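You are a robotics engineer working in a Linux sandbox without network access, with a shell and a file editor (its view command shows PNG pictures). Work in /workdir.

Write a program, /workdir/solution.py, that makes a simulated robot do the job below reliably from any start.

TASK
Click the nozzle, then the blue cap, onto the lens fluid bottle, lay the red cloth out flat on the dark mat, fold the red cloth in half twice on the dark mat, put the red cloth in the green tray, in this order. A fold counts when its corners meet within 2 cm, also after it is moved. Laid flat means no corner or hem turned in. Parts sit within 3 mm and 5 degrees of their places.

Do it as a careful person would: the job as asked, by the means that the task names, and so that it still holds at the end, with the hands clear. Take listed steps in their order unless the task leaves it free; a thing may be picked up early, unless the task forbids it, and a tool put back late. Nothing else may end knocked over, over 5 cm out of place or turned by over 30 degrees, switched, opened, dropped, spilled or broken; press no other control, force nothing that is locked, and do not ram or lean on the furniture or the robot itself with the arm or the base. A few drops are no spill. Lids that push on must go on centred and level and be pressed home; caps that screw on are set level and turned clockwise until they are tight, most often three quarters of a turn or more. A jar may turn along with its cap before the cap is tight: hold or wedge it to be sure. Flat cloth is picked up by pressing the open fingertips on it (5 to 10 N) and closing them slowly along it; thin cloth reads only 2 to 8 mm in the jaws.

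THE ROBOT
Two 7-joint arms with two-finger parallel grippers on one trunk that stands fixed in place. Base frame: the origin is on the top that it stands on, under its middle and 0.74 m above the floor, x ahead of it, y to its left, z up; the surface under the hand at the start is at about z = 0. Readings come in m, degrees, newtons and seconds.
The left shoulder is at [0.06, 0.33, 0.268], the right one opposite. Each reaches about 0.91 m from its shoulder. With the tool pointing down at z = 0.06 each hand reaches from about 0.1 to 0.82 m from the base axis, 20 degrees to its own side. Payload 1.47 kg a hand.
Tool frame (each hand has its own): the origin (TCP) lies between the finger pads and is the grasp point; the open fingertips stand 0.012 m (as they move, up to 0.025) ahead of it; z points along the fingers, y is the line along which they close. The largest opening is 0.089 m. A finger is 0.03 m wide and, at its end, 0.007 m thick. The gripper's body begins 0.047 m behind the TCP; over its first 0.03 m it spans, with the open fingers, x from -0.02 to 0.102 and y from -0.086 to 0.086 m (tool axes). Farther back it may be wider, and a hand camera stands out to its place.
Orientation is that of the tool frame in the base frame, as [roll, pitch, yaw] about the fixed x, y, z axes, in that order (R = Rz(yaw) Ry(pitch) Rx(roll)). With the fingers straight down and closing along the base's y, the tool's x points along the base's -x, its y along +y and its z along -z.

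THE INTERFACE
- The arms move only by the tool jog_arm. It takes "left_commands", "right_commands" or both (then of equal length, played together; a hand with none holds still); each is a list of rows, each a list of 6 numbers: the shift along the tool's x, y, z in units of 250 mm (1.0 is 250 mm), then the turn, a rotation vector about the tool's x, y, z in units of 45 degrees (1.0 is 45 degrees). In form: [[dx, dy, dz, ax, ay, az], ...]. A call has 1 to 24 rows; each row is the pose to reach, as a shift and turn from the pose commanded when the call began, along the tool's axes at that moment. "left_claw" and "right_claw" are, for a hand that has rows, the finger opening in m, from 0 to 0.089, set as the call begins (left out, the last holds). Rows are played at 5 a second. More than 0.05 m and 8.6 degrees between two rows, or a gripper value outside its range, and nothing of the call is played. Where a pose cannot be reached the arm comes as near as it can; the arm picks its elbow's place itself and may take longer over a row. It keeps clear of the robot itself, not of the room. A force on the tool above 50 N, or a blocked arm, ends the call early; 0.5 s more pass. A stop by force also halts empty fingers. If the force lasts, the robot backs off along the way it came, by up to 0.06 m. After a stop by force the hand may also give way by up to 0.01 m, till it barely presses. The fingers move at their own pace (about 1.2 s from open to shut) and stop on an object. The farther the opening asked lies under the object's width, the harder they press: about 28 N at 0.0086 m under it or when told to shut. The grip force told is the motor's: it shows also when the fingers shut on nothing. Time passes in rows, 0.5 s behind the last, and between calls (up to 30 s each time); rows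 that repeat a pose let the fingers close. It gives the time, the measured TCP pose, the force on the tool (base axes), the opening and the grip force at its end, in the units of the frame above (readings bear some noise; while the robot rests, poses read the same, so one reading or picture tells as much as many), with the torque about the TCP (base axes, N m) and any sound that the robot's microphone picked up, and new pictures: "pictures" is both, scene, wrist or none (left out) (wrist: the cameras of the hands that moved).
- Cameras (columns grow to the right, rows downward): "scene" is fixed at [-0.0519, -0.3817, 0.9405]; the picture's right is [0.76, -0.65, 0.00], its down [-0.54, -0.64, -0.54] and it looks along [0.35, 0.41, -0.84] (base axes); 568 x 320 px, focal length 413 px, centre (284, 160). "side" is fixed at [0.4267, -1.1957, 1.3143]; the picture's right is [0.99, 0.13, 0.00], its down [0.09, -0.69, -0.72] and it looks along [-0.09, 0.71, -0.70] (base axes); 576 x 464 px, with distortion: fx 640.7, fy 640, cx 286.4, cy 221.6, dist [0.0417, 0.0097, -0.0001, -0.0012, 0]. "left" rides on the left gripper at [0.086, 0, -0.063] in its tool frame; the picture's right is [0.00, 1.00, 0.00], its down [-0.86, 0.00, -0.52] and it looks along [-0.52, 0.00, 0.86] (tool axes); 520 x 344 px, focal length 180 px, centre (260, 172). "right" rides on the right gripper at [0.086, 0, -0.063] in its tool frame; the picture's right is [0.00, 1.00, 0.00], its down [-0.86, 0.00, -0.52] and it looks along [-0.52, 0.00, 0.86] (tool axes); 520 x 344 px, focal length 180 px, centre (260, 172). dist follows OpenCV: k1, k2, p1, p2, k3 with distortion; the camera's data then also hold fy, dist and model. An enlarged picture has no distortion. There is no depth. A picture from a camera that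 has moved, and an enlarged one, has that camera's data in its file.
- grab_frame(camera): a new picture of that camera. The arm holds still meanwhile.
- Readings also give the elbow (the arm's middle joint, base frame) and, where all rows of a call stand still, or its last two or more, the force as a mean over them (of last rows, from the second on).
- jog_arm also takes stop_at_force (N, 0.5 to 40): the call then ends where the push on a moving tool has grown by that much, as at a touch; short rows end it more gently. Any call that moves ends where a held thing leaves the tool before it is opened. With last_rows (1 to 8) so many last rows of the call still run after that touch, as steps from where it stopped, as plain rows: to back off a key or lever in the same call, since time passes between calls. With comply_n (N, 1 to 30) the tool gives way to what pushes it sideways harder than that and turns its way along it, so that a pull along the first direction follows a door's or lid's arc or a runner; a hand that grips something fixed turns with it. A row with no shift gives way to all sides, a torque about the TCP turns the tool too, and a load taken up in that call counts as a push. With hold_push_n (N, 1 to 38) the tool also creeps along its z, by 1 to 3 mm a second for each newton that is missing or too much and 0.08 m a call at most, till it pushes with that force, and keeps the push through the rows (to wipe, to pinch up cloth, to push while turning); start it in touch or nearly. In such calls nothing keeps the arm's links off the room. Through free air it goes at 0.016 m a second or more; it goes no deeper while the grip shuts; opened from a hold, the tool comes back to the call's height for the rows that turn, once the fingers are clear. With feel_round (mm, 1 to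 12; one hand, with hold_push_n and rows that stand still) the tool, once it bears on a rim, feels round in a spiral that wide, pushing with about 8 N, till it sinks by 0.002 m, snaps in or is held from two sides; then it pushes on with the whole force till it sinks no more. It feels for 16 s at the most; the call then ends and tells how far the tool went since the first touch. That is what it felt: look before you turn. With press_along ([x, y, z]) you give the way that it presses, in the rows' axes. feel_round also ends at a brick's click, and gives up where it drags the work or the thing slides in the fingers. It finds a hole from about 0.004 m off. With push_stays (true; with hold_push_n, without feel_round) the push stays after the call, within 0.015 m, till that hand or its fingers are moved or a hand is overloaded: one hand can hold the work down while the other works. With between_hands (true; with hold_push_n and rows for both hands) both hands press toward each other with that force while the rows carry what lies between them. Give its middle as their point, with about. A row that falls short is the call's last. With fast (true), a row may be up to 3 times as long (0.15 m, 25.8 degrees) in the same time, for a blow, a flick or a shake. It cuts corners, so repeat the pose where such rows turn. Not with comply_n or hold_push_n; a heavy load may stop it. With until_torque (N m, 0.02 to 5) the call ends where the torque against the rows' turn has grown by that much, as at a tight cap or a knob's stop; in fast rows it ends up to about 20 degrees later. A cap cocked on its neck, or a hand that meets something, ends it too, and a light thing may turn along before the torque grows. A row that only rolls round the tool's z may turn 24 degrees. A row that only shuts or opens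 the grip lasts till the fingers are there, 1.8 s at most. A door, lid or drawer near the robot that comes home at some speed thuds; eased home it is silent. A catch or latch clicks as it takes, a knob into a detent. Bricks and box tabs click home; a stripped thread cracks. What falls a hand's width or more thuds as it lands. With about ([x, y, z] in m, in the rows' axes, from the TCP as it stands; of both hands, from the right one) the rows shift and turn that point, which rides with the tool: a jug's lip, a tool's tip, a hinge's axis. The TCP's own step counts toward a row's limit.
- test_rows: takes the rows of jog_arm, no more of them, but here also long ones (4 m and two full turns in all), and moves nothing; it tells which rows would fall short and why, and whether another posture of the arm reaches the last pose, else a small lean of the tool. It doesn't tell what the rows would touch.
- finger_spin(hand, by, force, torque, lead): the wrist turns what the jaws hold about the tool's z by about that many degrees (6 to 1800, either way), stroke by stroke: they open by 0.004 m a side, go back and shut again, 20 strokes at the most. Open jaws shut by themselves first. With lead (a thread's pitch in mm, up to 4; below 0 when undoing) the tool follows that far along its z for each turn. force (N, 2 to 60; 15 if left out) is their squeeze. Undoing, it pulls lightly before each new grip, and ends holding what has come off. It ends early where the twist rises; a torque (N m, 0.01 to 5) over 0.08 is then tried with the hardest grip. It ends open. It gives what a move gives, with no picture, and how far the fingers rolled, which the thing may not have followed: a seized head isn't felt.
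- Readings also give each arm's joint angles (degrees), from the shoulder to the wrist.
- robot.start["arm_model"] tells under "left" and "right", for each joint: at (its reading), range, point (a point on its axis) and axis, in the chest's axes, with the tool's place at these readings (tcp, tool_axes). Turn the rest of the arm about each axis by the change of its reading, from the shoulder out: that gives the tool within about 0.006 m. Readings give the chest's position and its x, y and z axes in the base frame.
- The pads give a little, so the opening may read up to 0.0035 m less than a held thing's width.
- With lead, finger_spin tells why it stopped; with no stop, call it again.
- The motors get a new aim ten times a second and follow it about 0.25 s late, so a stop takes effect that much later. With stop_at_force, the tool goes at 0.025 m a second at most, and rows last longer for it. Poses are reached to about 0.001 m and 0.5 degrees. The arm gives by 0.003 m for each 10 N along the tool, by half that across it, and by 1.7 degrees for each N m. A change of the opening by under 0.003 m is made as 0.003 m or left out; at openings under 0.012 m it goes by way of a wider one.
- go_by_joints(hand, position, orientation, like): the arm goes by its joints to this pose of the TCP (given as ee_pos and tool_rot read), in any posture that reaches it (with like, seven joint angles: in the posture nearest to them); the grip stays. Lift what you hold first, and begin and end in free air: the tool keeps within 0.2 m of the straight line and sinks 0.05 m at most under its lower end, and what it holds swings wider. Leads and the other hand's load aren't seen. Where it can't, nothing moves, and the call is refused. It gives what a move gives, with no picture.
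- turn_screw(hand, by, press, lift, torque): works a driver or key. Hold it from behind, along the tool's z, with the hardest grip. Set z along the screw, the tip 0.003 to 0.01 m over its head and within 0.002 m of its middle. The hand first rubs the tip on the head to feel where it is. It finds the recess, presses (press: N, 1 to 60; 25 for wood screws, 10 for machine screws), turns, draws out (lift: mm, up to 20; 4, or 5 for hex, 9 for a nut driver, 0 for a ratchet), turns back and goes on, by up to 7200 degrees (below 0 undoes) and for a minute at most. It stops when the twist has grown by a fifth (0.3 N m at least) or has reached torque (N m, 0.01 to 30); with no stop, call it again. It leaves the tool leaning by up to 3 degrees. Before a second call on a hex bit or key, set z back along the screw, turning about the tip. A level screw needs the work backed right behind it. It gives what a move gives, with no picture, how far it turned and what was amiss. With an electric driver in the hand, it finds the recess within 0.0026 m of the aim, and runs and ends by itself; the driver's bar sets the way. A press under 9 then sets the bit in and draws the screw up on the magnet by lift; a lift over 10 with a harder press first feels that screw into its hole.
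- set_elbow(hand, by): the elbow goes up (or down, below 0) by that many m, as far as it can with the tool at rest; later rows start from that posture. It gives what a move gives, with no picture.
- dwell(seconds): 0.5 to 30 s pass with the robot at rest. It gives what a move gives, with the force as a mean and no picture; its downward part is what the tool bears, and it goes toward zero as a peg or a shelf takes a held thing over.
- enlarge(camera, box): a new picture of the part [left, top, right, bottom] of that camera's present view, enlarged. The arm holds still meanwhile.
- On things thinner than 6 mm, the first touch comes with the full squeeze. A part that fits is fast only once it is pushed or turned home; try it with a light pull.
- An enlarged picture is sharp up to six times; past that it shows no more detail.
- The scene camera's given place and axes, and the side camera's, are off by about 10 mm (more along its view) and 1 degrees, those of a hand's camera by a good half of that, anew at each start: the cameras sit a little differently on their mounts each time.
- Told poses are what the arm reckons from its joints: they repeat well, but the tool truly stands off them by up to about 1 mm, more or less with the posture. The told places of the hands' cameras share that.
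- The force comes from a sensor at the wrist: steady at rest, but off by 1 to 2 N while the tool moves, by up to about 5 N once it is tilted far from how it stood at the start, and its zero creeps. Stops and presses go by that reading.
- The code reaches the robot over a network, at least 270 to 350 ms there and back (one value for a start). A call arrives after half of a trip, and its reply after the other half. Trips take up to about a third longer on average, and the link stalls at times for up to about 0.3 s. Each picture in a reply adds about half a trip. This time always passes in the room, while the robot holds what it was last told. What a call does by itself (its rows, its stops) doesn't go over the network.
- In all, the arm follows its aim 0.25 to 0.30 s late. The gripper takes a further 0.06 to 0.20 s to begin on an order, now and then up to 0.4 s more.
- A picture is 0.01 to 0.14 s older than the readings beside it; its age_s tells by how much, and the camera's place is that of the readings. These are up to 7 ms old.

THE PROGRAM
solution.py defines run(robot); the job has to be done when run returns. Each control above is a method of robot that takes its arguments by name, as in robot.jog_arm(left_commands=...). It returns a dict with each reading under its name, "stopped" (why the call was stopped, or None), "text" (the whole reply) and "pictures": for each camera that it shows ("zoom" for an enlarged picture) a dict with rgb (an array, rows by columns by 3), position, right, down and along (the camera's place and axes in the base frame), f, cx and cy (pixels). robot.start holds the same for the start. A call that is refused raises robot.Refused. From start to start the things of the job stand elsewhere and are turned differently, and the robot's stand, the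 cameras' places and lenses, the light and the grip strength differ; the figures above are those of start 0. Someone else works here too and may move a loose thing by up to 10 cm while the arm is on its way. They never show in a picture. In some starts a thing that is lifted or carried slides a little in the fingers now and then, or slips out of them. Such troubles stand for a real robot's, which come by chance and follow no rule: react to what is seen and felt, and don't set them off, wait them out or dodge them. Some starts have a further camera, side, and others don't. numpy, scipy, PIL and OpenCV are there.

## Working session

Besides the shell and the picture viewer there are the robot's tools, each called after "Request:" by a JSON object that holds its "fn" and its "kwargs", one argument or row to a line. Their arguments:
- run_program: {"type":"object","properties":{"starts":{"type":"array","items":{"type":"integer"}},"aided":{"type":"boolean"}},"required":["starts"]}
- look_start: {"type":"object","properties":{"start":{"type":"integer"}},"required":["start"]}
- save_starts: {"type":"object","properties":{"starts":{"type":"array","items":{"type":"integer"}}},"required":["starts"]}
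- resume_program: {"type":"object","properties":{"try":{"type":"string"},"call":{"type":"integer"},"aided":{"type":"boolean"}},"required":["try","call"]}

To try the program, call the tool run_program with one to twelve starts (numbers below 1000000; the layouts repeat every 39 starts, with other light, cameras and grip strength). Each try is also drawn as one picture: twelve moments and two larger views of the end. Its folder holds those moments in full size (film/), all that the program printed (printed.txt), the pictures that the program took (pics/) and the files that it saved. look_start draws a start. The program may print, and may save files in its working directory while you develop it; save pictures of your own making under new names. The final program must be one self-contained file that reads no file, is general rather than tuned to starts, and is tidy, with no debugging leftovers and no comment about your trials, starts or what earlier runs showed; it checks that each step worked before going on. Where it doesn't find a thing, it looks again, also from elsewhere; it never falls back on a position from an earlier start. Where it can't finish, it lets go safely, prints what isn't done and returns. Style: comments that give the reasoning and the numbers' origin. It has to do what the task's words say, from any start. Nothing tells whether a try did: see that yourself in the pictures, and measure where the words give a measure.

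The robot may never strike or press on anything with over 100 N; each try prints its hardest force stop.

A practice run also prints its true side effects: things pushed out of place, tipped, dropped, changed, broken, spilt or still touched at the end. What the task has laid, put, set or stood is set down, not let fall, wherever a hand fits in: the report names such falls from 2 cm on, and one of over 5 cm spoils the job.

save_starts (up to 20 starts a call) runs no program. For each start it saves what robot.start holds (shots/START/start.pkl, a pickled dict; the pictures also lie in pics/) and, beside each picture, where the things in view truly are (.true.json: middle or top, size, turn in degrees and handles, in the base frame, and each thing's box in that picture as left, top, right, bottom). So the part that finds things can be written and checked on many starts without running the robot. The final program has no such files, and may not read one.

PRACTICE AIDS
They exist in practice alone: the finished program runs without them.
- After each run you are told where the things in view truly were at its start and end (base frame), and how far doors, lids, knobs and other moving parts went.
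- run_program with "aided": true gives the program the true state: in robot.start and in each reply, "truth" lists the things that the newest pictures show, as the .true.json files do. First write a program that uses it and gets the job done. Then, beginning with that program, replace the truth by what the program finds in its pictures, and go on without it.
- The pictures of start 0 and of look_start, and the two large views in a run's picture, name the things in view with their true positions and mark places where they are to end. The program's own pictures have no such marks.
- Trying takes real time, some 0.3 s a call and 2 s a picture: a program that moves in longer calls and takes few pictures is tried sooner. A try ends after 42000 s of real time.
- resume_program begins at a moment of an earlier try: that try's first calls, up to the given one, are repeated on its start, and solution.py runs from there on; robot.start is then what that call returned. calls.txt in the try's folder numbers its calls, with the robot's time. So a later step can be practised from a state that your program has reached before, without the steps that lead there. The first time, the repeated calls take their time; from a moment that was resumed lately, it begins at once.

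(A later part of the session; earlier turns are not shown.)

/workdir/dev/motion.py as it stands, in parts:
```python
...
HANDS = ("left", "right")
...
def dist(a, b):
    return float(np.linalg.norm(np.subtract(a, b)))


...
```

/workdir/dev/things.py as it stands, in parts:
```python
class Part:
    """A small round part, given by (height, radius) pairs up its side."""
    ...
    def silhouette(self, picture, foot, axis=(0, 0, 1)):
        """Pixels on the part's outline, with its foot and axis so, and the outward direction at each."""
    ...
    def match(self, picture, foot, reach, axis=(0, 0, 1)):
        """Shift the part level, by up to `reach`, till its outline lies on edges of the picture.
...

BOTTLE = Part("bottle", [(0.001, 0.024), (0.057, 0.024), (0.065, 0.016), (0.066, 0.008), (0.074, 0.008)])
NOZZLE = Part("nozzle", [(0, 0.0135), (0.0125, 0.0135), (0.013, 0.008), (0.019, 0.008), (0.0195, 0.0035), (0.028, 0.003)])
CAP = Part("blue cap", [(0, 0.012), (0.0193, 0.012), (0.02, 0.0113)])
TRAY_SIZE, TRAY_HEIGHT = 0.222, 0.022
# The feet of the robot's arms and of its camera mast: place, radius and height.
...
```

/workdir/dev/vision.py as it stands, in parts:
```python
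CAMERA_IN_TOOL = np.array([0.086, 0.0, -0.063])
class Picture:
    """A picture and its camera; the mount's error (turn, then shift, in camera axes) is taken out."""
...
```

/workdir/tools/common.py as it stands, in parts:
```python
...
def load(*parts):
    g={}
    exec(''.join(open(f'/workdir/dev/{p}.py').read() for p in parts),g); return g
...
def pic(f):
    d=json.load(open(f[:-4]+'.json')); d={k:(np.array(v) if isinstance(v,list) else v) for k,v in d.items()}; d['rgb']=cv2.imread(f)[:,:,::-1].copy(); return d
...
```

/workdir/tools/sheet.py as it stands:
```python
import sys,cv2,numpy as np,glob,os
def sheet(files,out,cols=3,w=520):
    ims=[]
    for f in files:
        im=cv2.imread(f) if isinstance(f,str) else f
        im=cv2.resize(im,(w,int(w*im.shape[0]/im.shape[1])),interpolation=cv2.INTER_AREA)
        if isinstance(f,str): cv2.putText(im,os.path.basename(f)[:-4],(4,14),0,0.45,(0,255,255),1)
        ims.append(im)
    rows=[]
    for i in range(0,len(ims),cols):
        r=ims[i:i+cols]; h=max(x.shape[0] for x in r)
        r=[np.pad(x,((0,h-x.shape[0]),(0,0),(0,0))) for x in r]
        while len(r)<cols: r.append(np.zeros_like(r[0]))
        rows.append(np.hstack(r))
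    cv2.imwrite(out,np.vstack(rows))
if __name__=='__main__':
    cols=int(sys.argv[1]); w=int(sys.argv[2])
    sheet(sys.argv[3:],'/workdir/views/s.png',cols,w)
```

View /workdir/views/s.png

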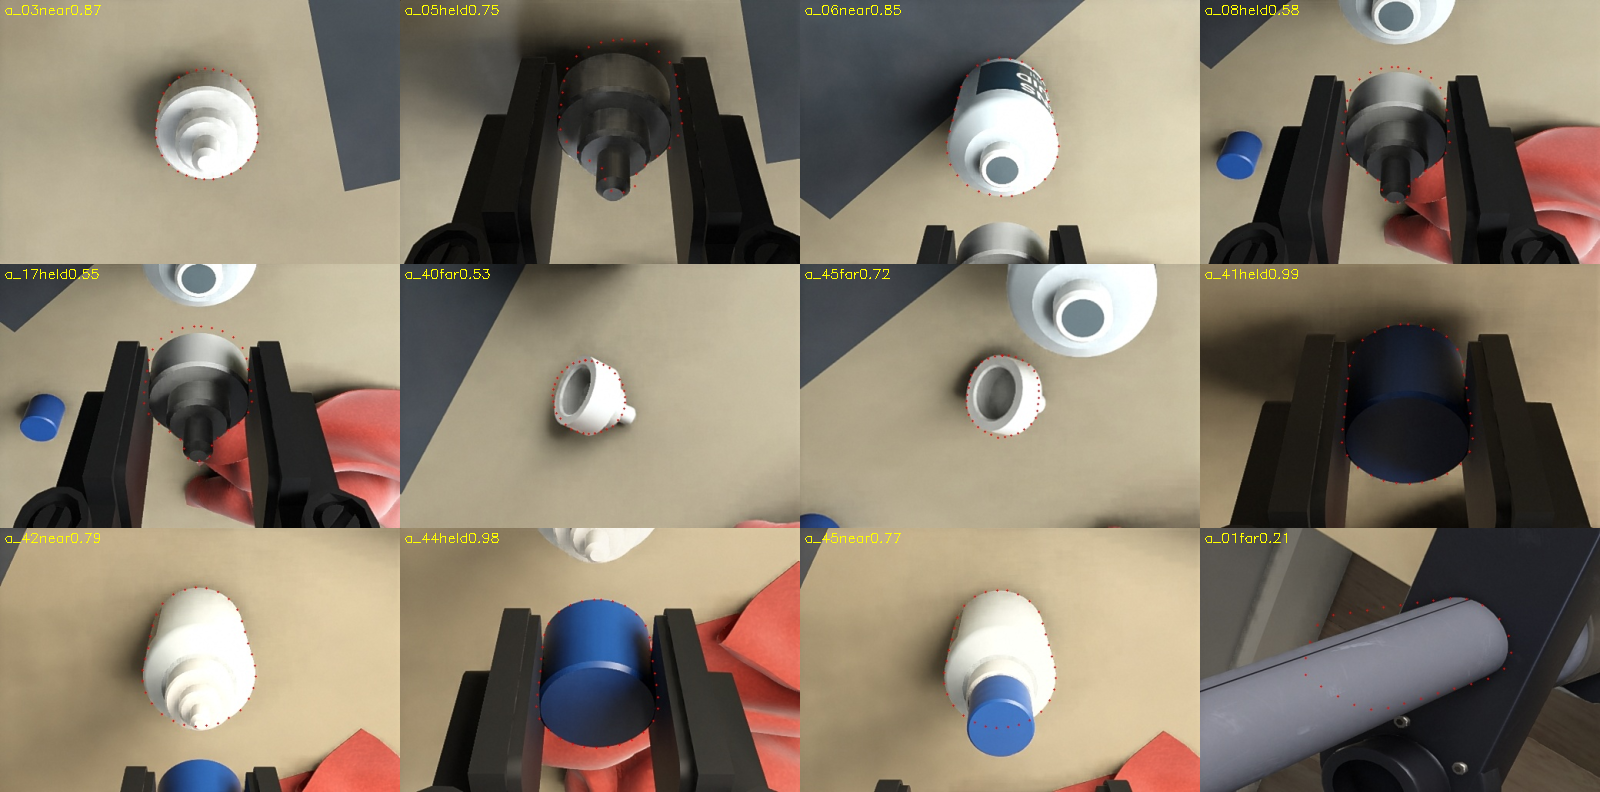

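```bash
cd /workdir && cat tools/common.py; cat > /tmp/q1.py <<'E'
import pickle,numpy as np
np.set_printoptions(precision=2,suppress=True,linewidth=200)
for s in (21,0):
    S=pickle.load(open(f'/workdir/runs/035_start{s}/seen.pkl','rb'))
    for i,d in enumerate(S):
        if d['tag']=='held' and d['part']=='blue cap':
            p,R=d['pose']; pic=d['pic']
            A=np.stack([pic['right'],pic['down'],pic['along']],1)
            print(s,i,R.T@(np.array(pic['position'])-p)*1000,(R.T@A).ravel()*100,pic['f'],pic['cx'],pic['cy'],R.T@(d['foot']-p)*1000, R.T@(np.array(d['truth']['centre'])-p)*1000)
E
python3 /tmp/q1.py; sed -n 55,64p runs/035_start35/log.txt | cut -c1-330; grep -n "left the tool\|thud" runs/035_start*/log.txt | cut -c1-300
```

```text
import json,glob,os,pickle,sys,numpy as np,cv2
def load(*parts):
    g={}
    exec(''.join(open(f'/workdir/dev/{p}.py').read() for p in parts),g); return g
def truth(s):
    T={}
    for f in glob.glob(f'/workdir/shots/{int(s)%39}/pics/*.true.json'):
        for q in json.load(open(f))['things']: T.setdefault(q['name'],q)
    return T
def pic(f):
    d=json.load(open(f[:-4]+'.json')); d={k:(np.array(v) if isinstance(v,list) else v) for k,v in d.items()}; d['rgb']=cv2.imread(f)[:,:,::-1].copy(); return d
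def surveys():
    for d in sorted(glob.glob('/workdir/runs/0[123]*')):
        if not os.path.exists(d+'/calib.pkl'): continue
        fs=[f for f in sorted(glob.glob(d+'/pics/0*_right.png')) if not os.path.basename(f).startswith('000')][:3]
        if len(fs)==3: yield d,int(d.split('start')[-1]),pickle.load(open(d+'/calib.pkl','rb'))[:4],fs
21 62 [ 86.13  -0.81 -62.95] [  0.04 -85.53 -51.81 100.     0.11  -0.09   0.13 -51.82  85.53] 795.8 242.4 -30.9 [-1.16 -1.51 33.01] [-0.18  0.12 22.5 ]
21 65 [ 84.91   0.24 -62.7 ] [ -0.08 -85.55 -51.78 100.    -0.11   0.05  -0.1  -51.79  85.55] 775.9 255.7 -25.8 [-2.2  -0.36 33.01] [-0.2  -0.02 22.4 ]
21 70 [ 86.24  -1.09 -63.09] [  0.02 -85.53 -51.81 100.     0.08  -0.11   0.13 -51.81  85.53] 795.8 242.4 -30.9 [-0.23 -1.83 33.01] [ 0.78  0.48 23.  ]
21 73 [ 84.83   0.48 -62.8 ] [  0.04 -85.57 -51.76 100.    -0.03   0.13  -0.13 -51.76  85.56] 766.3 260.0 -17.0 [-2.3   0.04 33.02] [ 0.3  -0.06 21.5 ]
21 78 [ 86.46  -1.24 -62.9 ] [  0.04 -85.54 -51.82 100.     0.14  -0.15   0.2  -51.82  85.53] 795.8 240.2 -30.9 [-0.22 -1.93 33.  ] [ 0.7  -0.38 22.8 ]
21 81 [ 84.95   0.44 -62.95] [  0.04 -85.48 -51.9  100.    -0.07   0.17  -0.18 -51.9   85.48] 766.3 262.1 -17.0 [-1.89 -0.   32.99] [ 0.25 -0.04 22.6 ]
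21 86 [ 86.43  -1.14 -63.04] [ -0.08 -85.56 -51.77 100.01   0.02  -0.18   0.17 -51.76  85.56] 795.8 240.2 -30.9 [-0.81 -1.87 33.01] [-0.08 -0.01 23.5 ]
21 89 [ 85.06   0.26 -62.8 ] [  0.   -85.53 -51.81 100.    -0.05   0.08  -0.09 -51.81  85.53] 775.9 260.0 -21.5 [-1.87 -0.28 33.01] [-0.2  -0.02 23.1 ]
21 94 [ 86.08  -1.35 -62.7 ] [ -0.04 -85.49 -51.89 100.     0.03  -0.13   0.13 -51.89  85.49] 785.7 238.2 -26.1 [-0.16 -2.2  33.  ] [ 0.49  0.3  24.  ]
21 97 [ 84.5    0.21 -62.9 ] [ -0.08 -85.54 -51.79 100.    -0.14   0.07  -0.13 -51.79  85.54] 766.3 260.0 -17.0 [-1.77 -0.33 32.99] [ 0.53 -0.38 23.7 ]
21 102 [ 86.22  -1.43 -62.8 ] [  0.04 -85.51 -51.85 100.     0.12  -0.09   0.14 -51.85  85.51] 785.7 236.1 -26.1 [-0.56 -2.2  33.  ] [ 0.65 -0.35 23.  ]
21 107 [ 86.02  -1.44 -62.9 ] [ -0.06 -85.47 -51.92 100.    -0.02  -0.06   0.05 -51.92  85.47] 775.9 232.1 -21.5 [ 0.25 -2.03 33.  ] [ 1.28 -0.22 23.3 ]
21 110 [ 85.1    0.01 -63.1 ] [ -0.01 -85.56 -51.76 100.    -0.04   0.04  -0.06 -51.77  85.56] 775.9 257.9 -17.2 [-0.63 -0.62 33.01] [ 1.25  0.32 22.9 ]
0 24 [ 87.07  -0.4  -63.14] [ -0.01 -85.65 -51.63  99.99  -0.02   0.    -0.01 -51.63  85.65] 850.3 241.2 -28.3 [ 2.74 -0.64 33.97] [-1.78 -0.36 24.87]
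0 27 [ 86.87  -0.73 -63.07] [  0.14 -85.64 -51.64 100.01   0.14   0.04   0.04 -51.63  85.64] 795.8 231.3 -8.8 [ 2.53 -0.88 34.01] [-1.06  0.07 24.72]
  #72 jog_arm t114.4 real116 {} | r n10 [0.3705, -0.1105, 0.1536] F[0.0, -0.2, -0.1] w0.0264 g27.7 J[35, -11, 0, 142, 0, 49, 0] 
  #73 jog_arm t115.8 real119 {} | r n3 [0.3705, -0.1106, 0.1535] F[-0.4, 0.0, -0.1] w0.0264 g27.7 J[35, -11, 0, 142, 0, 49, -1] 
SAW 14 bottle near share 0.94 err [-0.2  1.7  0. ] tool [ 0.8 -1.5] tilt 0
  #76 jog_arm t118.2 real123 {} | r n3 [0.3705, -0.1106, 0.1535] F[-0.4, -0.2, -0.1] w0.0264 g28.1 J[35, -11, 0, 142, 0, 49, -1] 
SAW 15 bottle near share 0.94 err [-0.3  1.6  0. ] tool [ 0.7 -1.5] tilt 0
SAW 16 nozzle held share 0.60 err [0.  3.2 1.5] tool [ 1.9 -2.6] tilt 0
HELD [ 1.6647 -1.7795  0.0118] [-1.4055 -1.2399 -0.003 ]
  #81 jog_arm t123.0 real132 {} | r n10 [0.3659, -0.0321, 0.0507] F[0.1, 0.1, -0.6] w0.0264 g27.8 J[40, 10, 4, 138, -1, 32, -30] 
  #82 jog_arm t125.1 real136 {'stop_at_force': 3} | r n8 [0.3657, -0.0319, 0.0315] F[0.0, -0.3, -0.1] w0.0264 g27.6 J[40, 13, 4, 138, -1, 28, -29] stops so far: 1, the hardest at 50 N / stopped in row 7 (right hand): the force on the tool passed its limit at 50 N (the readings are from after the stop); the commanded pose is now 
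  #83 jog_arm t126.5 real137 {'right_claw': 0.045} | r n1 [0.3656, -0.032, 0.0314] F[-0.2, -0.2, -0.3] w0.0456 g0.2 J[40, 13, 4, 138, -1, 28, -29] stops so far: 1, the hardest at 50 N
runs/035_start0/log.txt:118:  #139 jog_arm t192.4 real240 {} | r n3 [0.3094, -0.1027, 0.1477] F[-0.2, -0.4, -0.5] w0.0202 g0.2 J[37, -19, 6, 150, 2, 49, -2] stopped in row 3 (right hand): the held thing left the tool; the commanded pose is now the measured one
runs/035_start15/log.txt:82:  #96 jog_arm t132.8 real163 {} | r n2 [0.1318, -0.2263, 0.1066] F[0.8, -0.2, 0.9] w0.0207 g0.1 J[45, -57, 13, 177, 10, 75, -9] stopped in row 2 (right hand): the held thing left the tool; the commanded pose is now the measured one
runs/035_start16/log.txt:136:  #171 jog_arm t256.1 real290 {} | r n18 [0.2647, -0.0437, 0.153] F[0.0, -0.2, 0.1] w0.0 g17.6 J[35, -18, 19, 147, 8, 50, -54] heard: thud / stopped in row 12 (right hand): the held thing left the tool; the commanded pose is now the measured one
runs/035_start21/log.txt:225:  #275 jog_arm t369.2 real484 {} | r n2 [0.026, -0.098, 0.1039] F[-0.5, 0.3, -0.5] w0.0244 g1.5 J[60, -50, 45, 170, 40, 58, 110] stopped in row 2 (right hand): the held thing left the tool; the commanded pose is now the measured one
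runs/035_start21/log.txt:333:  #407 jog_arm t550.7 real707 {} | r n18 [0.1471, -0.0874, 0.1602] F[-0.1, 0.0, 0.2] w0.0 g20.6 J[48, -43, 22, 162, 18, 60, 21] heard: thud / stopped in row 11 (right hand): the held thing left the tool; the commanded pose is now the measured one
runs/035_start21/log.txt:381:  #465 jog_arm t639.0 real799 {} | r n18 [0.1527, -0.0679, 0.1625] F[0.1, -0.2, -0.2] w0.0 g23.2 J[43, -39, 27, 158, 19, 58, 37] heard: thud / stopped in row 11 (right hand): the held thing left the tool; the commanded pose is now the measured one
runs/035_start30/log.txt:75:  #91 jog_arm t120.7 real150 {} | r n2 [0.1203, -0.2339, 0.1059] F[-0.9, -0.1, 4.4] w0.0211 g2.4 J[48, -62, 13, 179, 10, 79, -9] stopped in row 2 (right hand): the held thing left the tool; the commanded pose is now the measured one
runs/035_start35/log.txt:172:  #207 jog_arm t278.0 real347 {} | r n2 [0.3692, -0.115, 0.1031] F[-0.1, 0.3, 1.2] w0.018 g0.1 J[32, -6, 3, 146, 1, 40, -1] stops so far: 1, the hardest at 50 N / stopped in row 2 (right hand): the held thing left the tool; the commanded pose is now the measured one
runs/035_start9/log.txt:60:  #78 jog_arm t116.3 real125 {} | r n18 [0.2622, -0.1172, 0.1549] F[-0.2, -0.3, -0.6] w0.0 g20.2 J[36, -21, 14, 148, -1, 63, -29] heard: thud / stopped in row 13 (right hand): the held thing left the tool; the commanded pose is now the measured one
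```

```bash
cd /workdir && ls runs/035_start21/pics | head -30; cat > /tmp/q2.py <<'E'
import pickle,numpy as np,glob,json
np.set_printoptions(precision=2,suppress=True,linewidth=200)
s=21
S=pickle.load(open(f'/workdir/runs/035_start{s}/seen.pkl','rb'))
fs=sorted(glob.glob(f'/workdir/runs/035_start{s}/pics/*.json'))
fs=[f for f in fs if 'true' not in f]
k=0;prev=None
for f in fs:
    d=json.load(open(f))
    if 'zoom' in f:
        if k<len(S) and k<14:
            p,R=S[k]['pose']
            print(k,S[k]['tag'],R.T@(np.array(d['position'])-p)*1000,R.T@(np.array(prev['position'])-p)*1000, (np.array(d['along'])-prev['along'])*100)
        k+=1
    else: prev=d
E
python3 /tmp/q2.py; python3 tools/sheet.py 3 520 runs/035_start21/pics/0[0-9][0-9]_zoom.png 2>/dev/null; python3 - <<'E'
import pickle,cv2,numpy as np
out=[]
for s,ids in ((35,(7,14,22,25)),(29,(3,)),(9,(8,))):
    S=pickle.load(open(f'/workdir/runs/035_start{s}/seen.pkl','rb'))
    for i in ids: out.append(cv2.resize(S[i]['pic']['rgb'][:,:,::-1],(520,344)))
cv2.imwrite('/workdir/views/s.png',np.vstack([np.hstack(out[:3]),np.hstack(out[3:])]))
E
```

```text
000_left.json
000_left.png
000_right.json
000_right.png
000_scene.json
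000_scene.png
000_side.json
000_side.png
004_right.json
004_right.png
006_right.json
006_right.png
009_right.json
009_right.png
013_left.json
013_left.png
015_left.json
015_left.png
018_left.json
018_left.png
022_right.json
022_right.png
024_right.json
024_right.png
027_right.json
027_right.png
028_zoom.json
028_zoom.png
030_right.json
030_right.png
0 far [ 85.71  -0.97 -63.15] [ 85.6   -1.03 -63.07] [-0.01 -0.02  0.  ]
1 far [ 85.69  -1.5  -62.58] [ 85.78  -1.42 -62.66] [0.01 0.01 0.  ]
2 far [ 86.11  -1.09 -62.56] [ 86.11  -1.09 -62.56] [0. 0. 0.]
3 far [ 86.11  -1.09 -62.56] [ 86.11  -1.09 -62.56] [0. 0. 0.]
4 far [ 86.11  -1.09 -62.56] [ 86.11  -1.09 -62.56] [0. 0. 0.]
5 near [ 85.8   -0.97 -63.15] [ 85.73  -1.04 -63.05] [ 0.01  0.   -0.01]
6 near [ 85.73  -1.04 -62.95] [ 85.73  -1.04 -63.05] [0. 0. 0.]
7 held [ 85.58  -1.39 -62.85] [ 85.58  -1.39 -62.85] [0.01 0.   0.  ]
8 near [ 84.95   0.22 -63.05] [ 84.95   0.22 -63.05] [0. 0. 0.]
9 near [ 84.87   0.42 -63.05] [ 84.87   0.42 -63.05] [-0.01  0.    0.  ]
10 held [ 84.87   0.42 -63.05] [ 84.87   0.42 -63.05] [0. 0. 0.]
11 far [ 87.05  -0.63 -62.91] [ 86.95  -0.73 -62.94] [-0.01 -0.02  0.01]
12 far [ 85.6   -1.79 -63.  ] [ 85.71  -1.62 -62.98] [ 0.04  0.   -0.01]
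13 far [ 85.46  -1.85 -63.66] [ 85.64  -1.58 -63.71] [ 0.04  0.   -0.01]
```

View /workdir/views/s.png

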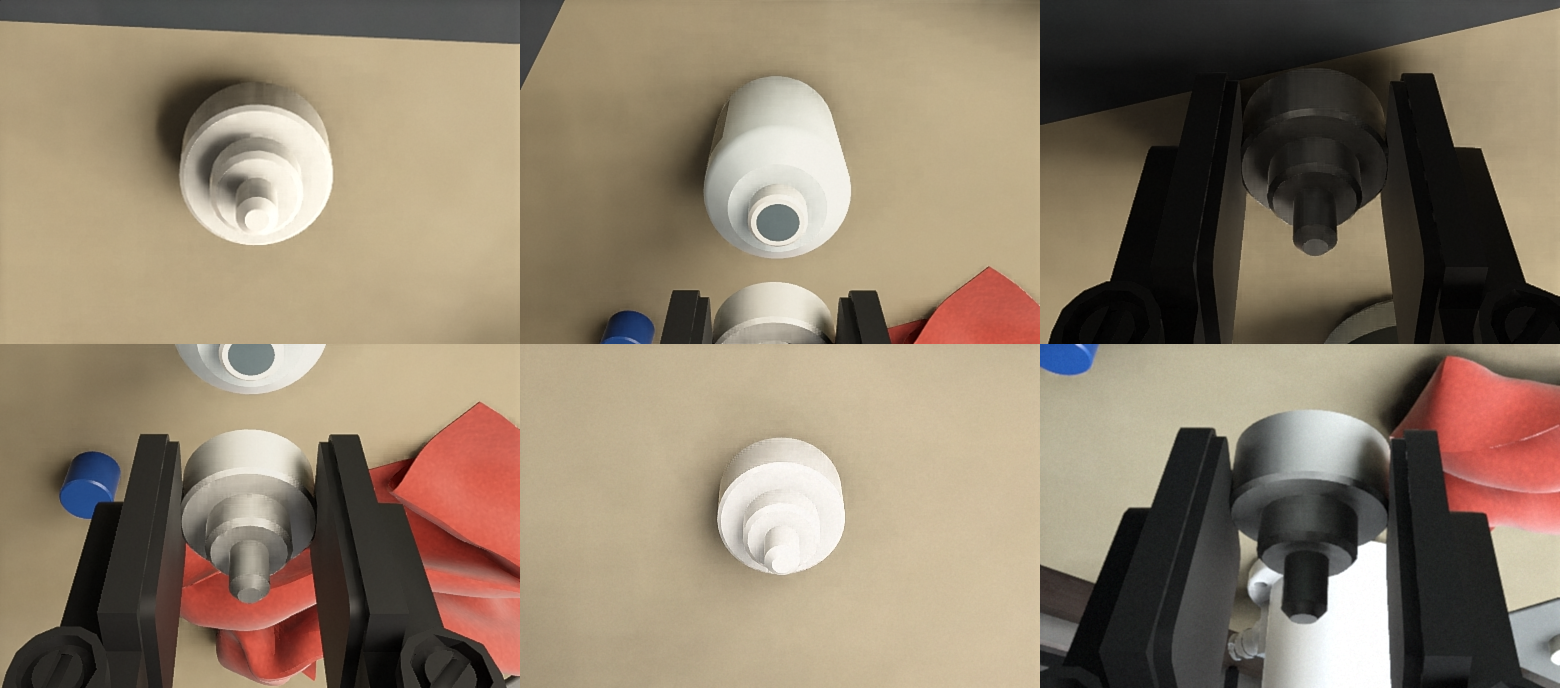

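```bash
cd /workdir && cat > /tmp/q3.py <<'E'
import sys; sys.path.insert(0,'/workdir/tools')
from common import *
g=load('motion','vision','space','things'); globals().update(g)
np.set_printoptions(precision=2,suppress=True,linewidth=200)
o=[]
for s in range(39):
    st=pickle.load(open(f'/workdir/shots/{s}/start.pkl','rb'))
    for h in HANDS:
        R=Rotation.from_euler('xyz',st[h+'_tool_rot'],degrees=True).as_matrix(); d=st['pictures'][h]
        o.append([*(R.T@(np.array(d['position'])-st[h+'_ee_pos'])*1000),d['f'],*(R.T@d['along'])])
o=np.array(o); print(o.mean(0),o.std(0),o.min(0),o.max(0))
for s in (0,16,35,15,30,29,21,31,9,7,2):
    S=pickle.load(open(f'/workdir/runs/035_start{s}/seen.pkl','rb')); a=[];b=[]
    for d in S:
        if d['tag']=='held' or not d['truth']: continue
        e=d['foot'][:2]-d['truth']['centre'][:2]
        if np.linalg.norm(e)>.005: continue
        p,R=d['pose']; a.append(e*1000); b.append((e-(d['pic']['position']-p-R@CAMERA_IN_TOOL)[:2])*1000)
    print(s,np.mean(a,0),np.std(a,0),np.mean(b,0),np.std(b,0))
E
python3 /tmp/q3.py
```

```text
[ 86.12   0.1  -63.11 180.4   -0.52   0.     0.86] [0.72 0.76 0.22 0.   0.   0.   0.  ] [ 84.69  -1.4  -63.65 180.4   -0.52  -0.     0.85] [ 87.7    1.4  -62.65 180.4   -0.51   0.     0.86]
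0 [0.01 1.32] [0.31 0.42] [-0.07  0.23] [0.46 0.43]
16 [-0.04  1.53] [0.31 0.29] [-0.26  0.3 ] [0.39 0.34]
35 [0.   1.39] [0.29 0.36] [-0.15  0.07] [0.34 0.4 ]
15 [ 0.92 -1.39] [0.46 0.49] [-0.25 -1.08] [0.4  0.46]
30 [-0.56  0.51] [0.43 0.33] [ 0.52 -0.2 ] [0.54 0.44]
29 [0.4  1.95] [0.56 0.28] [1.21 0.61] [0.59 0.58]
21 [-1.74  1.07] [0.4  0.34] [-0.71  0.34] [0.43 0.49]
31 [-0.1   0.57] [0.45 0.38] [-0.62 -0.54] [0.58 0.49]
9 [2.33 0.6 ] [0.79 0.86] [1.05 0.53] [0.74 0.97]
7 [0.87 1.49] [0.89 0.46] [ 0.72 -0.08] [0.8 0.6]
2 [-2.11  0.58] [0.35 0.42] [-1.2  -0.23] [0.41 0.48]
```

```bash
cd /workdir && cat > /tmp/q4.py <<'E'
import sys; sys.path.insert(0,'/workdir/tools')
from common import *
g=load('motion','vision','space','things'); globals().update(g)
np.set_printoptions(precision=2,suppress=True,linewidth=200)
D=[]
for s in (0,16,35,15,30,29,21,31,9,7,2,13):
    S=pickle.load(open(f'/workdir/runs/035_start{s}/seen.pkl','rb'))
    for i,d in enumerate(S):
        if not d['truth'] or d['truth']['tilt']>3 or dist(d['foot'][:2],d['truth']['centre'][:2])>.012: continue
        p,R=d['pose']; d['P']=Picture({**d['pic'],'position':p+R@CAMERA_IN_TOOL},d['mount']); d['s']=s; d['i']=i; D.append(d)
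pickle.dump([{k:v for k,v in d.items() if k!='P'} for d in D],open('/tmp/D.pkl','wb'))
def score(part,pic,light,foot):
    px,n=part.silhouette(pic,foot)
    pm=pic.f/dist(foot,pic.position); ac=n*max(1.2,0.0002*pm)
    def sc(sh):
        a,b=(cv2.remap(light,(px+sh[:,None]+s*ac).astype(np.float32),None,cv2.INTER_LINEAR,borderMode=cv2.BORDER_REPLICATE) for s in (-1,1))
        return np.sqrt(np.minimum(np.linalg.norm(a-b,axis=-1),.4)).mean(1)
    sh=np.mgrid[-12:13,-12:13].reshape(2,-1).T*0.00025*pm; b=sh[sc(sh).argmax()]
    sh=b+np.mgrid[-3:4,-3:4].reshape(2,-1).T*0.00006*pm
    return sc(sh).max()
def fit(name,make,x0,sel,H):
    ds=[];cnt={}
    for d in D:
        k=(d['s'],d['tag'])
        if d['part']==name and sel(d) and cnt.get(k,0)<1: cnt[k]=1; ds.append(d)
    for d in ds: d['L']=cv2.GaussianBlur(np.log(d['P'].rgb.astype(np.float32)+12),(0,0),1.0); d['f0']=np.array(d['truth']['centre'])-(0,0,H/2)
    f=lambda x: np.mean([score(Part(name,make(*x)),d['P'],d['L'],d['f0']) for d in ds])
    x=np.array(x0); best=f(x); print(name,len(ds),best)
    for st in (.001,.0005,.00025):
        for _ in range(2):
            for k in range(len(x)):
                for sg in (1,-1):
                    while True:
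                        y=x.copy(); y[k]+=sg*st; v=f(y)
                        if v<=best: break
                        x,best=y,v
        print(x*1000,best,flush=True)
if __name__=='__main__':
    fit('bottle',lambda r,h0,h1,r2,h2:[(h0,r),(h1,r),(h2,r2),(h2+.0005,.008),(.074,.008)],[.024,.001,.057,.016,.065],lambda d:d['i']<10 and d['tag']!='held',.074)
    fit('nozzle',lambda r,h0,h1,r2,h2,r3,h3:[(h0,r),(h1,r),(h1+.0007,r-.0007),(h1+.0008,r2),(h2,r2),(h2+.0007,r3),(h3,r3),(h3+.0015,r3-.0015)],[.0135,0,.012,.008,.018,.0035,.0265],lambda d:d['tag']!='far' and (d['tag']=='near' or d['truth']['centre'][2]>.05),.028)
    fit('blue cap',lambda r,h0,h1:[(h0,r),(h1,r),(h1+.0007,r-.0007)],[.012,0,.0193],lambda d:d['tag']!='far',.02)
E
time python3 /tmp/q4.py
```

```text
bottle 21 0.5681163
[24.  2. 57. 17. 65.] 0.57077795
[24.  2. 57. 17. 65.] 0.57077795
[24.    2.25 57.   17.   65.  ] 0.57087815
nozzle 21 0.5312078
[13.5  1.  12.   8.  19.   3.5 27.5] 0.5455531
[13.5  1.  12.   7.5 19.5  3.  27.5] 0.54604214
[13.5   0.75 11.75  7.25 19.5   3.25 27.25] 0.55247337
blue cap 14 0.58667374
[12.   0.  19.3] 0.58667374
[12.   0.  19.3] 0.58667374
[11.75 -0.5  19.3 ] 0.59214264
real	0m15.773s
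user	0m15.012s
sys	0m0.844s
```

```bash
cd /workdir && python3 - <<'E'
import re
s=open('dev/things.py').read()
a=s.index('BOTTLE = Part('); b=s.index('TRAY_SIZE,')
s=s[:a]+'''BOTTLE = Part("bottle", [(0.002, 0.024), (0.057, 0.024), (0.065, 0.017), (0.0655, 0.008), (0.074, 0.008)])
NOZZLE = Part("nozzle", [(0.0007, 0.0135), (0.0118, 0.0135), (0.0126, 0.0128), (0.0127, 0.0073), (0.0195, 0.0073),
                         (0.020, 0.0033), (0.027, 0.0033), (0.028, 0.002)])
CAP = Part("blue cap", [(0, 0.0118), (0.0193, 0.0118), (0.02, 0.011)])
'''+s[b:]
open('dev/things.py','w').write(s)
E
cat > /tmp/q5.py <<'E'
import sys; sys.path.insert(0,'/workdir/tools')
from common import *
g=load('motion','vision','space','things'); globals().update(g)
np.set_printoptions(precision=2,suppress=True,linewidth=200)
PP={p.name:p for p in (BOTTLE,NOZZLE,CAP)}
D=pickle.load(open('/tmp/D.pkl','rb')); T={}
for d in D:
    p,R=d['pose']; P=Picture({**d['pic'],'position':p+R@CAMERA_IN_TOOL},d['mount']); part=PP[d['part']]
    f0=np.array(d['truth']['centre'])-(0,0,part.height/2)
    f,sh=part.match(P,f0+(.003,-.002,0),.008); tag=d['tag']+('hi' if f0[2]>.05 else '')
    e=R[:2,:2].T@(f-f0)[:2]*1000
    if tag=='heldhi': e[1]=(R.T@(f-p))[1]*1000
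    T.setdefault((d['part'],tag),{}).setdefault(d['s'],[]).append([*e,sh])
for k,v in T.items():
    print(k)
    for s,a in v.items(): a=np.array(a); print('   ',s,len(a),a.mean(0),'sd',a.std(0)[:2],'minshare %.2f'%a[:,2].min()) if k[1] in('heldhi',) or a[:,2].min()<.85 or np.abs(a[:,:2]).max()>2 else None
E
python3 /tmp/q5.py
```

```text
('bottle', 'far')
    16 6 [ 0.18 -0.22  0.84] sd [0.4  0.19] minshare 0.81
    35 7 [0.05 0.12 0.9 ] sd [0.31 0.33] minshare 0.57
    15 2 [-1.32  0.88  0.83] sd [0.21 0.26] minshare 0.82
    30 6 [0.12 0.34 0.94] sd [0.05 0.89] minshare 0.74
    9 8 [0.52 1.07 0.87] sd [0.34 0.59] minshare 0.81
    2 4 [-1.08 -0.54  0.89] sd [0.39 0.44] minshare 0.70
    13 2 [ 3.11 -0.32  0.78] sd [1.72 0.81] minshare 0.71
('blue cap', 'far')
    29 7 [1.38 0.55 0.97] sd [0.45 0.31] minshare 0.95
    9 7 [0.41 1.83 1.  ] sd [0.18 0.28] minshare 1.00
('nozzle', 'far')
    9 7 [1.26 1.61 0.99] sd [0.72 0.53] minshare 0.91
    7 7 [0.97 1.2  1.  ] sd [0.28 0.4 ] minshare 0.97
('nozzle', 'near')
    7 14 [0.81 0.35 0.95] sd [0.3  0.52] minshare 0.85
('nozzle', 'held')
    35 3 [ 0.51 -0.09  0.89] sd [0.08 0.25] minshare 0.85
    21 6 [-0.31 -0.69  0.86] sd [0.3  0.41] minshare 0.83
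    9 7 [4.16 1.23 0.9 ] sd [0.38 0.31] minshare 0.85
    7 6 [3.47 0.24 0.86] sd [2.5  0.23] minshare 0.75
('bottle', 'near')
    0 10 [-0.03 -0.19  0.82] sd [0.33 0.28] minshare 0.72
    16 6 [ 0.33 -0.48  0.84] sd [0.07 0.19] minshare 0.84
    35 12 [-0.14 -0.12  0.88] sd [0.2  0.23] minshare 0.77
    15 8 [-0.9   0.13  0.77] sd [0.3  0.19] minshare 0.74
    30 14 [0.07 0.58 0.76] sd [0.23 0.43] minshare 0.72
    21 26 [-0.74 -0.54  0.93] sd [0.2  0.14] minshare 0.84
    31 8 [-0.82 -0.27  0.88] sd [0.18 0.45] minshare 0.77
    9 12 [1.32 0.06 0.81] sd [0.1  0.12] minshare 0.78
    7 12 [0.55 0.57 0.86] sd [0.11 0.09] minshare 0.84
    2 10 [-0.81 -0.88  0.82] sd [0.38 0.2 ] minshare 0.75
('nozzle', 'heldhi')
    0 2 [ 1.47 -0.24  0.89] sd [0.03 0.04] minshare 0.88
    16 3 [ 1.13 -0.21  0.9 ] sd [0.44 0.2 ] minshare 0.87
    35 3 [ 0.35 -0.22  0.87] sd [0.59 0.11] minshare 0.86
    15 1 [0.1  0.76 0.95] sd [0. 0.] minshare 0.95
    30 1 [0.59 0.09 0.81] sd [0. 0.] minshare 0.81
    21 6 [-0.71 -0.55  0.91] sd [0.29 0.07] minshare 0.87
    31 1 [0.51 0.13 0.87] sd [0. 0.] minshare 0.87
    9 6 [5.72 0.56 0.67] sd [1.12 0.12] minshare 0.62
    7 6 [2.85 0.26 0.9 ] sd [0.49 0.07] minshare 0.83
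    2 1 [-0.85 -0.65  0.93] sd [0. 0.] minshare 0.93
('blue cap', 'near')
('blue cap', 'held')
    2 2 [-2.08 -0.93  0.89] sd [0.21 0.61] minshare 0.85
('blue cap', 'heldhi')
    0 1 [ 0.64 -0.29  0.99] sd [0. 0.] minshare 0.99
    35 1 [-0.09 -0.23  0.99] sd [0. 0.] minshare 0.99
    15 1 [-0.74  0.76  0.99] sd [0. 0.] minshare 0.99
    30 4 [ 0.02 -0.23  0.99] sd [0.56 0.05] minshare 0.98
    21 5 [-0.63 -0.54  0.99] sd [0.3  0.07] minshare 0.99
    31 1 [-0.02 -0.11  0.81] sd [0. 0.] minshare 0.81
    2 2 [-2.06 -0.54  0.99] sd [0.45 0.06] minshare 0.99
```

```bash
cd /workdir && cat > /tmp/q6.py <<'E'
import sys; sys.path.insert(0,'/workdir/tools')
from common import *
g=load('motion','vision','space','things'); globals().update(g)
PP={p.name:p for p in (BOTTLE,NOZZLE,CAP)}
D=pickle.load(open('/tmp/D.pkl','rb')); out=[]
for d in D:
    if (d['s'],d['i']) not in ((9,8),(9,25),(9,5),(7,8),(7,31),(0,8)): continue
    p,R=d['pose']; P=Picture({**d['pic'],'position':p+R@CAMERA_IN_TOOL},d['mount']); part=PP[d['part']]
    f0=np.array(d['truth']['centre'])-(0,0,part.height/2)
    f,sh=part.match(P,f0,.008); im=np.ascontiguousarray(P.rgb[:,:,::-1]); im=(255*(im/255)**.6).astype(np.uint8)
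    for F,c in ((f0,(0,255,0)),(f,(0,0,255))):
        for q in part.silhouette(P,F)[0][::2]: cv2.circle(im,tuple(np.rint(q).astype(int).tolist()),1,c,-1)
    print(d['s'],d['i'],np.round(d['mount']*1000,1),(R.T@(f0-p)*1000).round(1),(R.T@(f-p)*1000).round(1))
    out.append(cv2.resize(im,(520,344)))
cv2.imwrite('/workdir/views/s.png',np.vstack([np.hstack(out[:3]),np.hstack(out[3:])]))
E
python3 /tmp/q6.py
```

```text
0 8 [-11.5   0.2  17.6  -4.   -2.7   2. ] [-2.7 -0.1 30.3] [-1.3 -0.2 30.3]
9 5 [ -4.6  -8.6 -14.    7.   -1.    7.2] [ 2.1 -0.7 31.6] [ 6.2  0.7 30.5]
9 8 [ -4.6  -8.6 -14.    7.   -1.    7.2] [ 1.9  0.5 31.3] [ 9.4  0.7 29.1]
9 25 [ -4.6  -8.6 -14.    7.   -1.    7.2] [ 0.8  0.5 31.6] [ 6.6  0.4 30.6]
7 8 [-1.3  4.9 -0.   2.7 -8.2  3.8] [ 0.4  0.2 31.2] [ 4.2  0.3 30.5]
7 31 [-1.3  4.9 -0.   2.7 -8.2  3.8] [-2.6 -0.  30.3] [ 0.   0.2 30.3]
```

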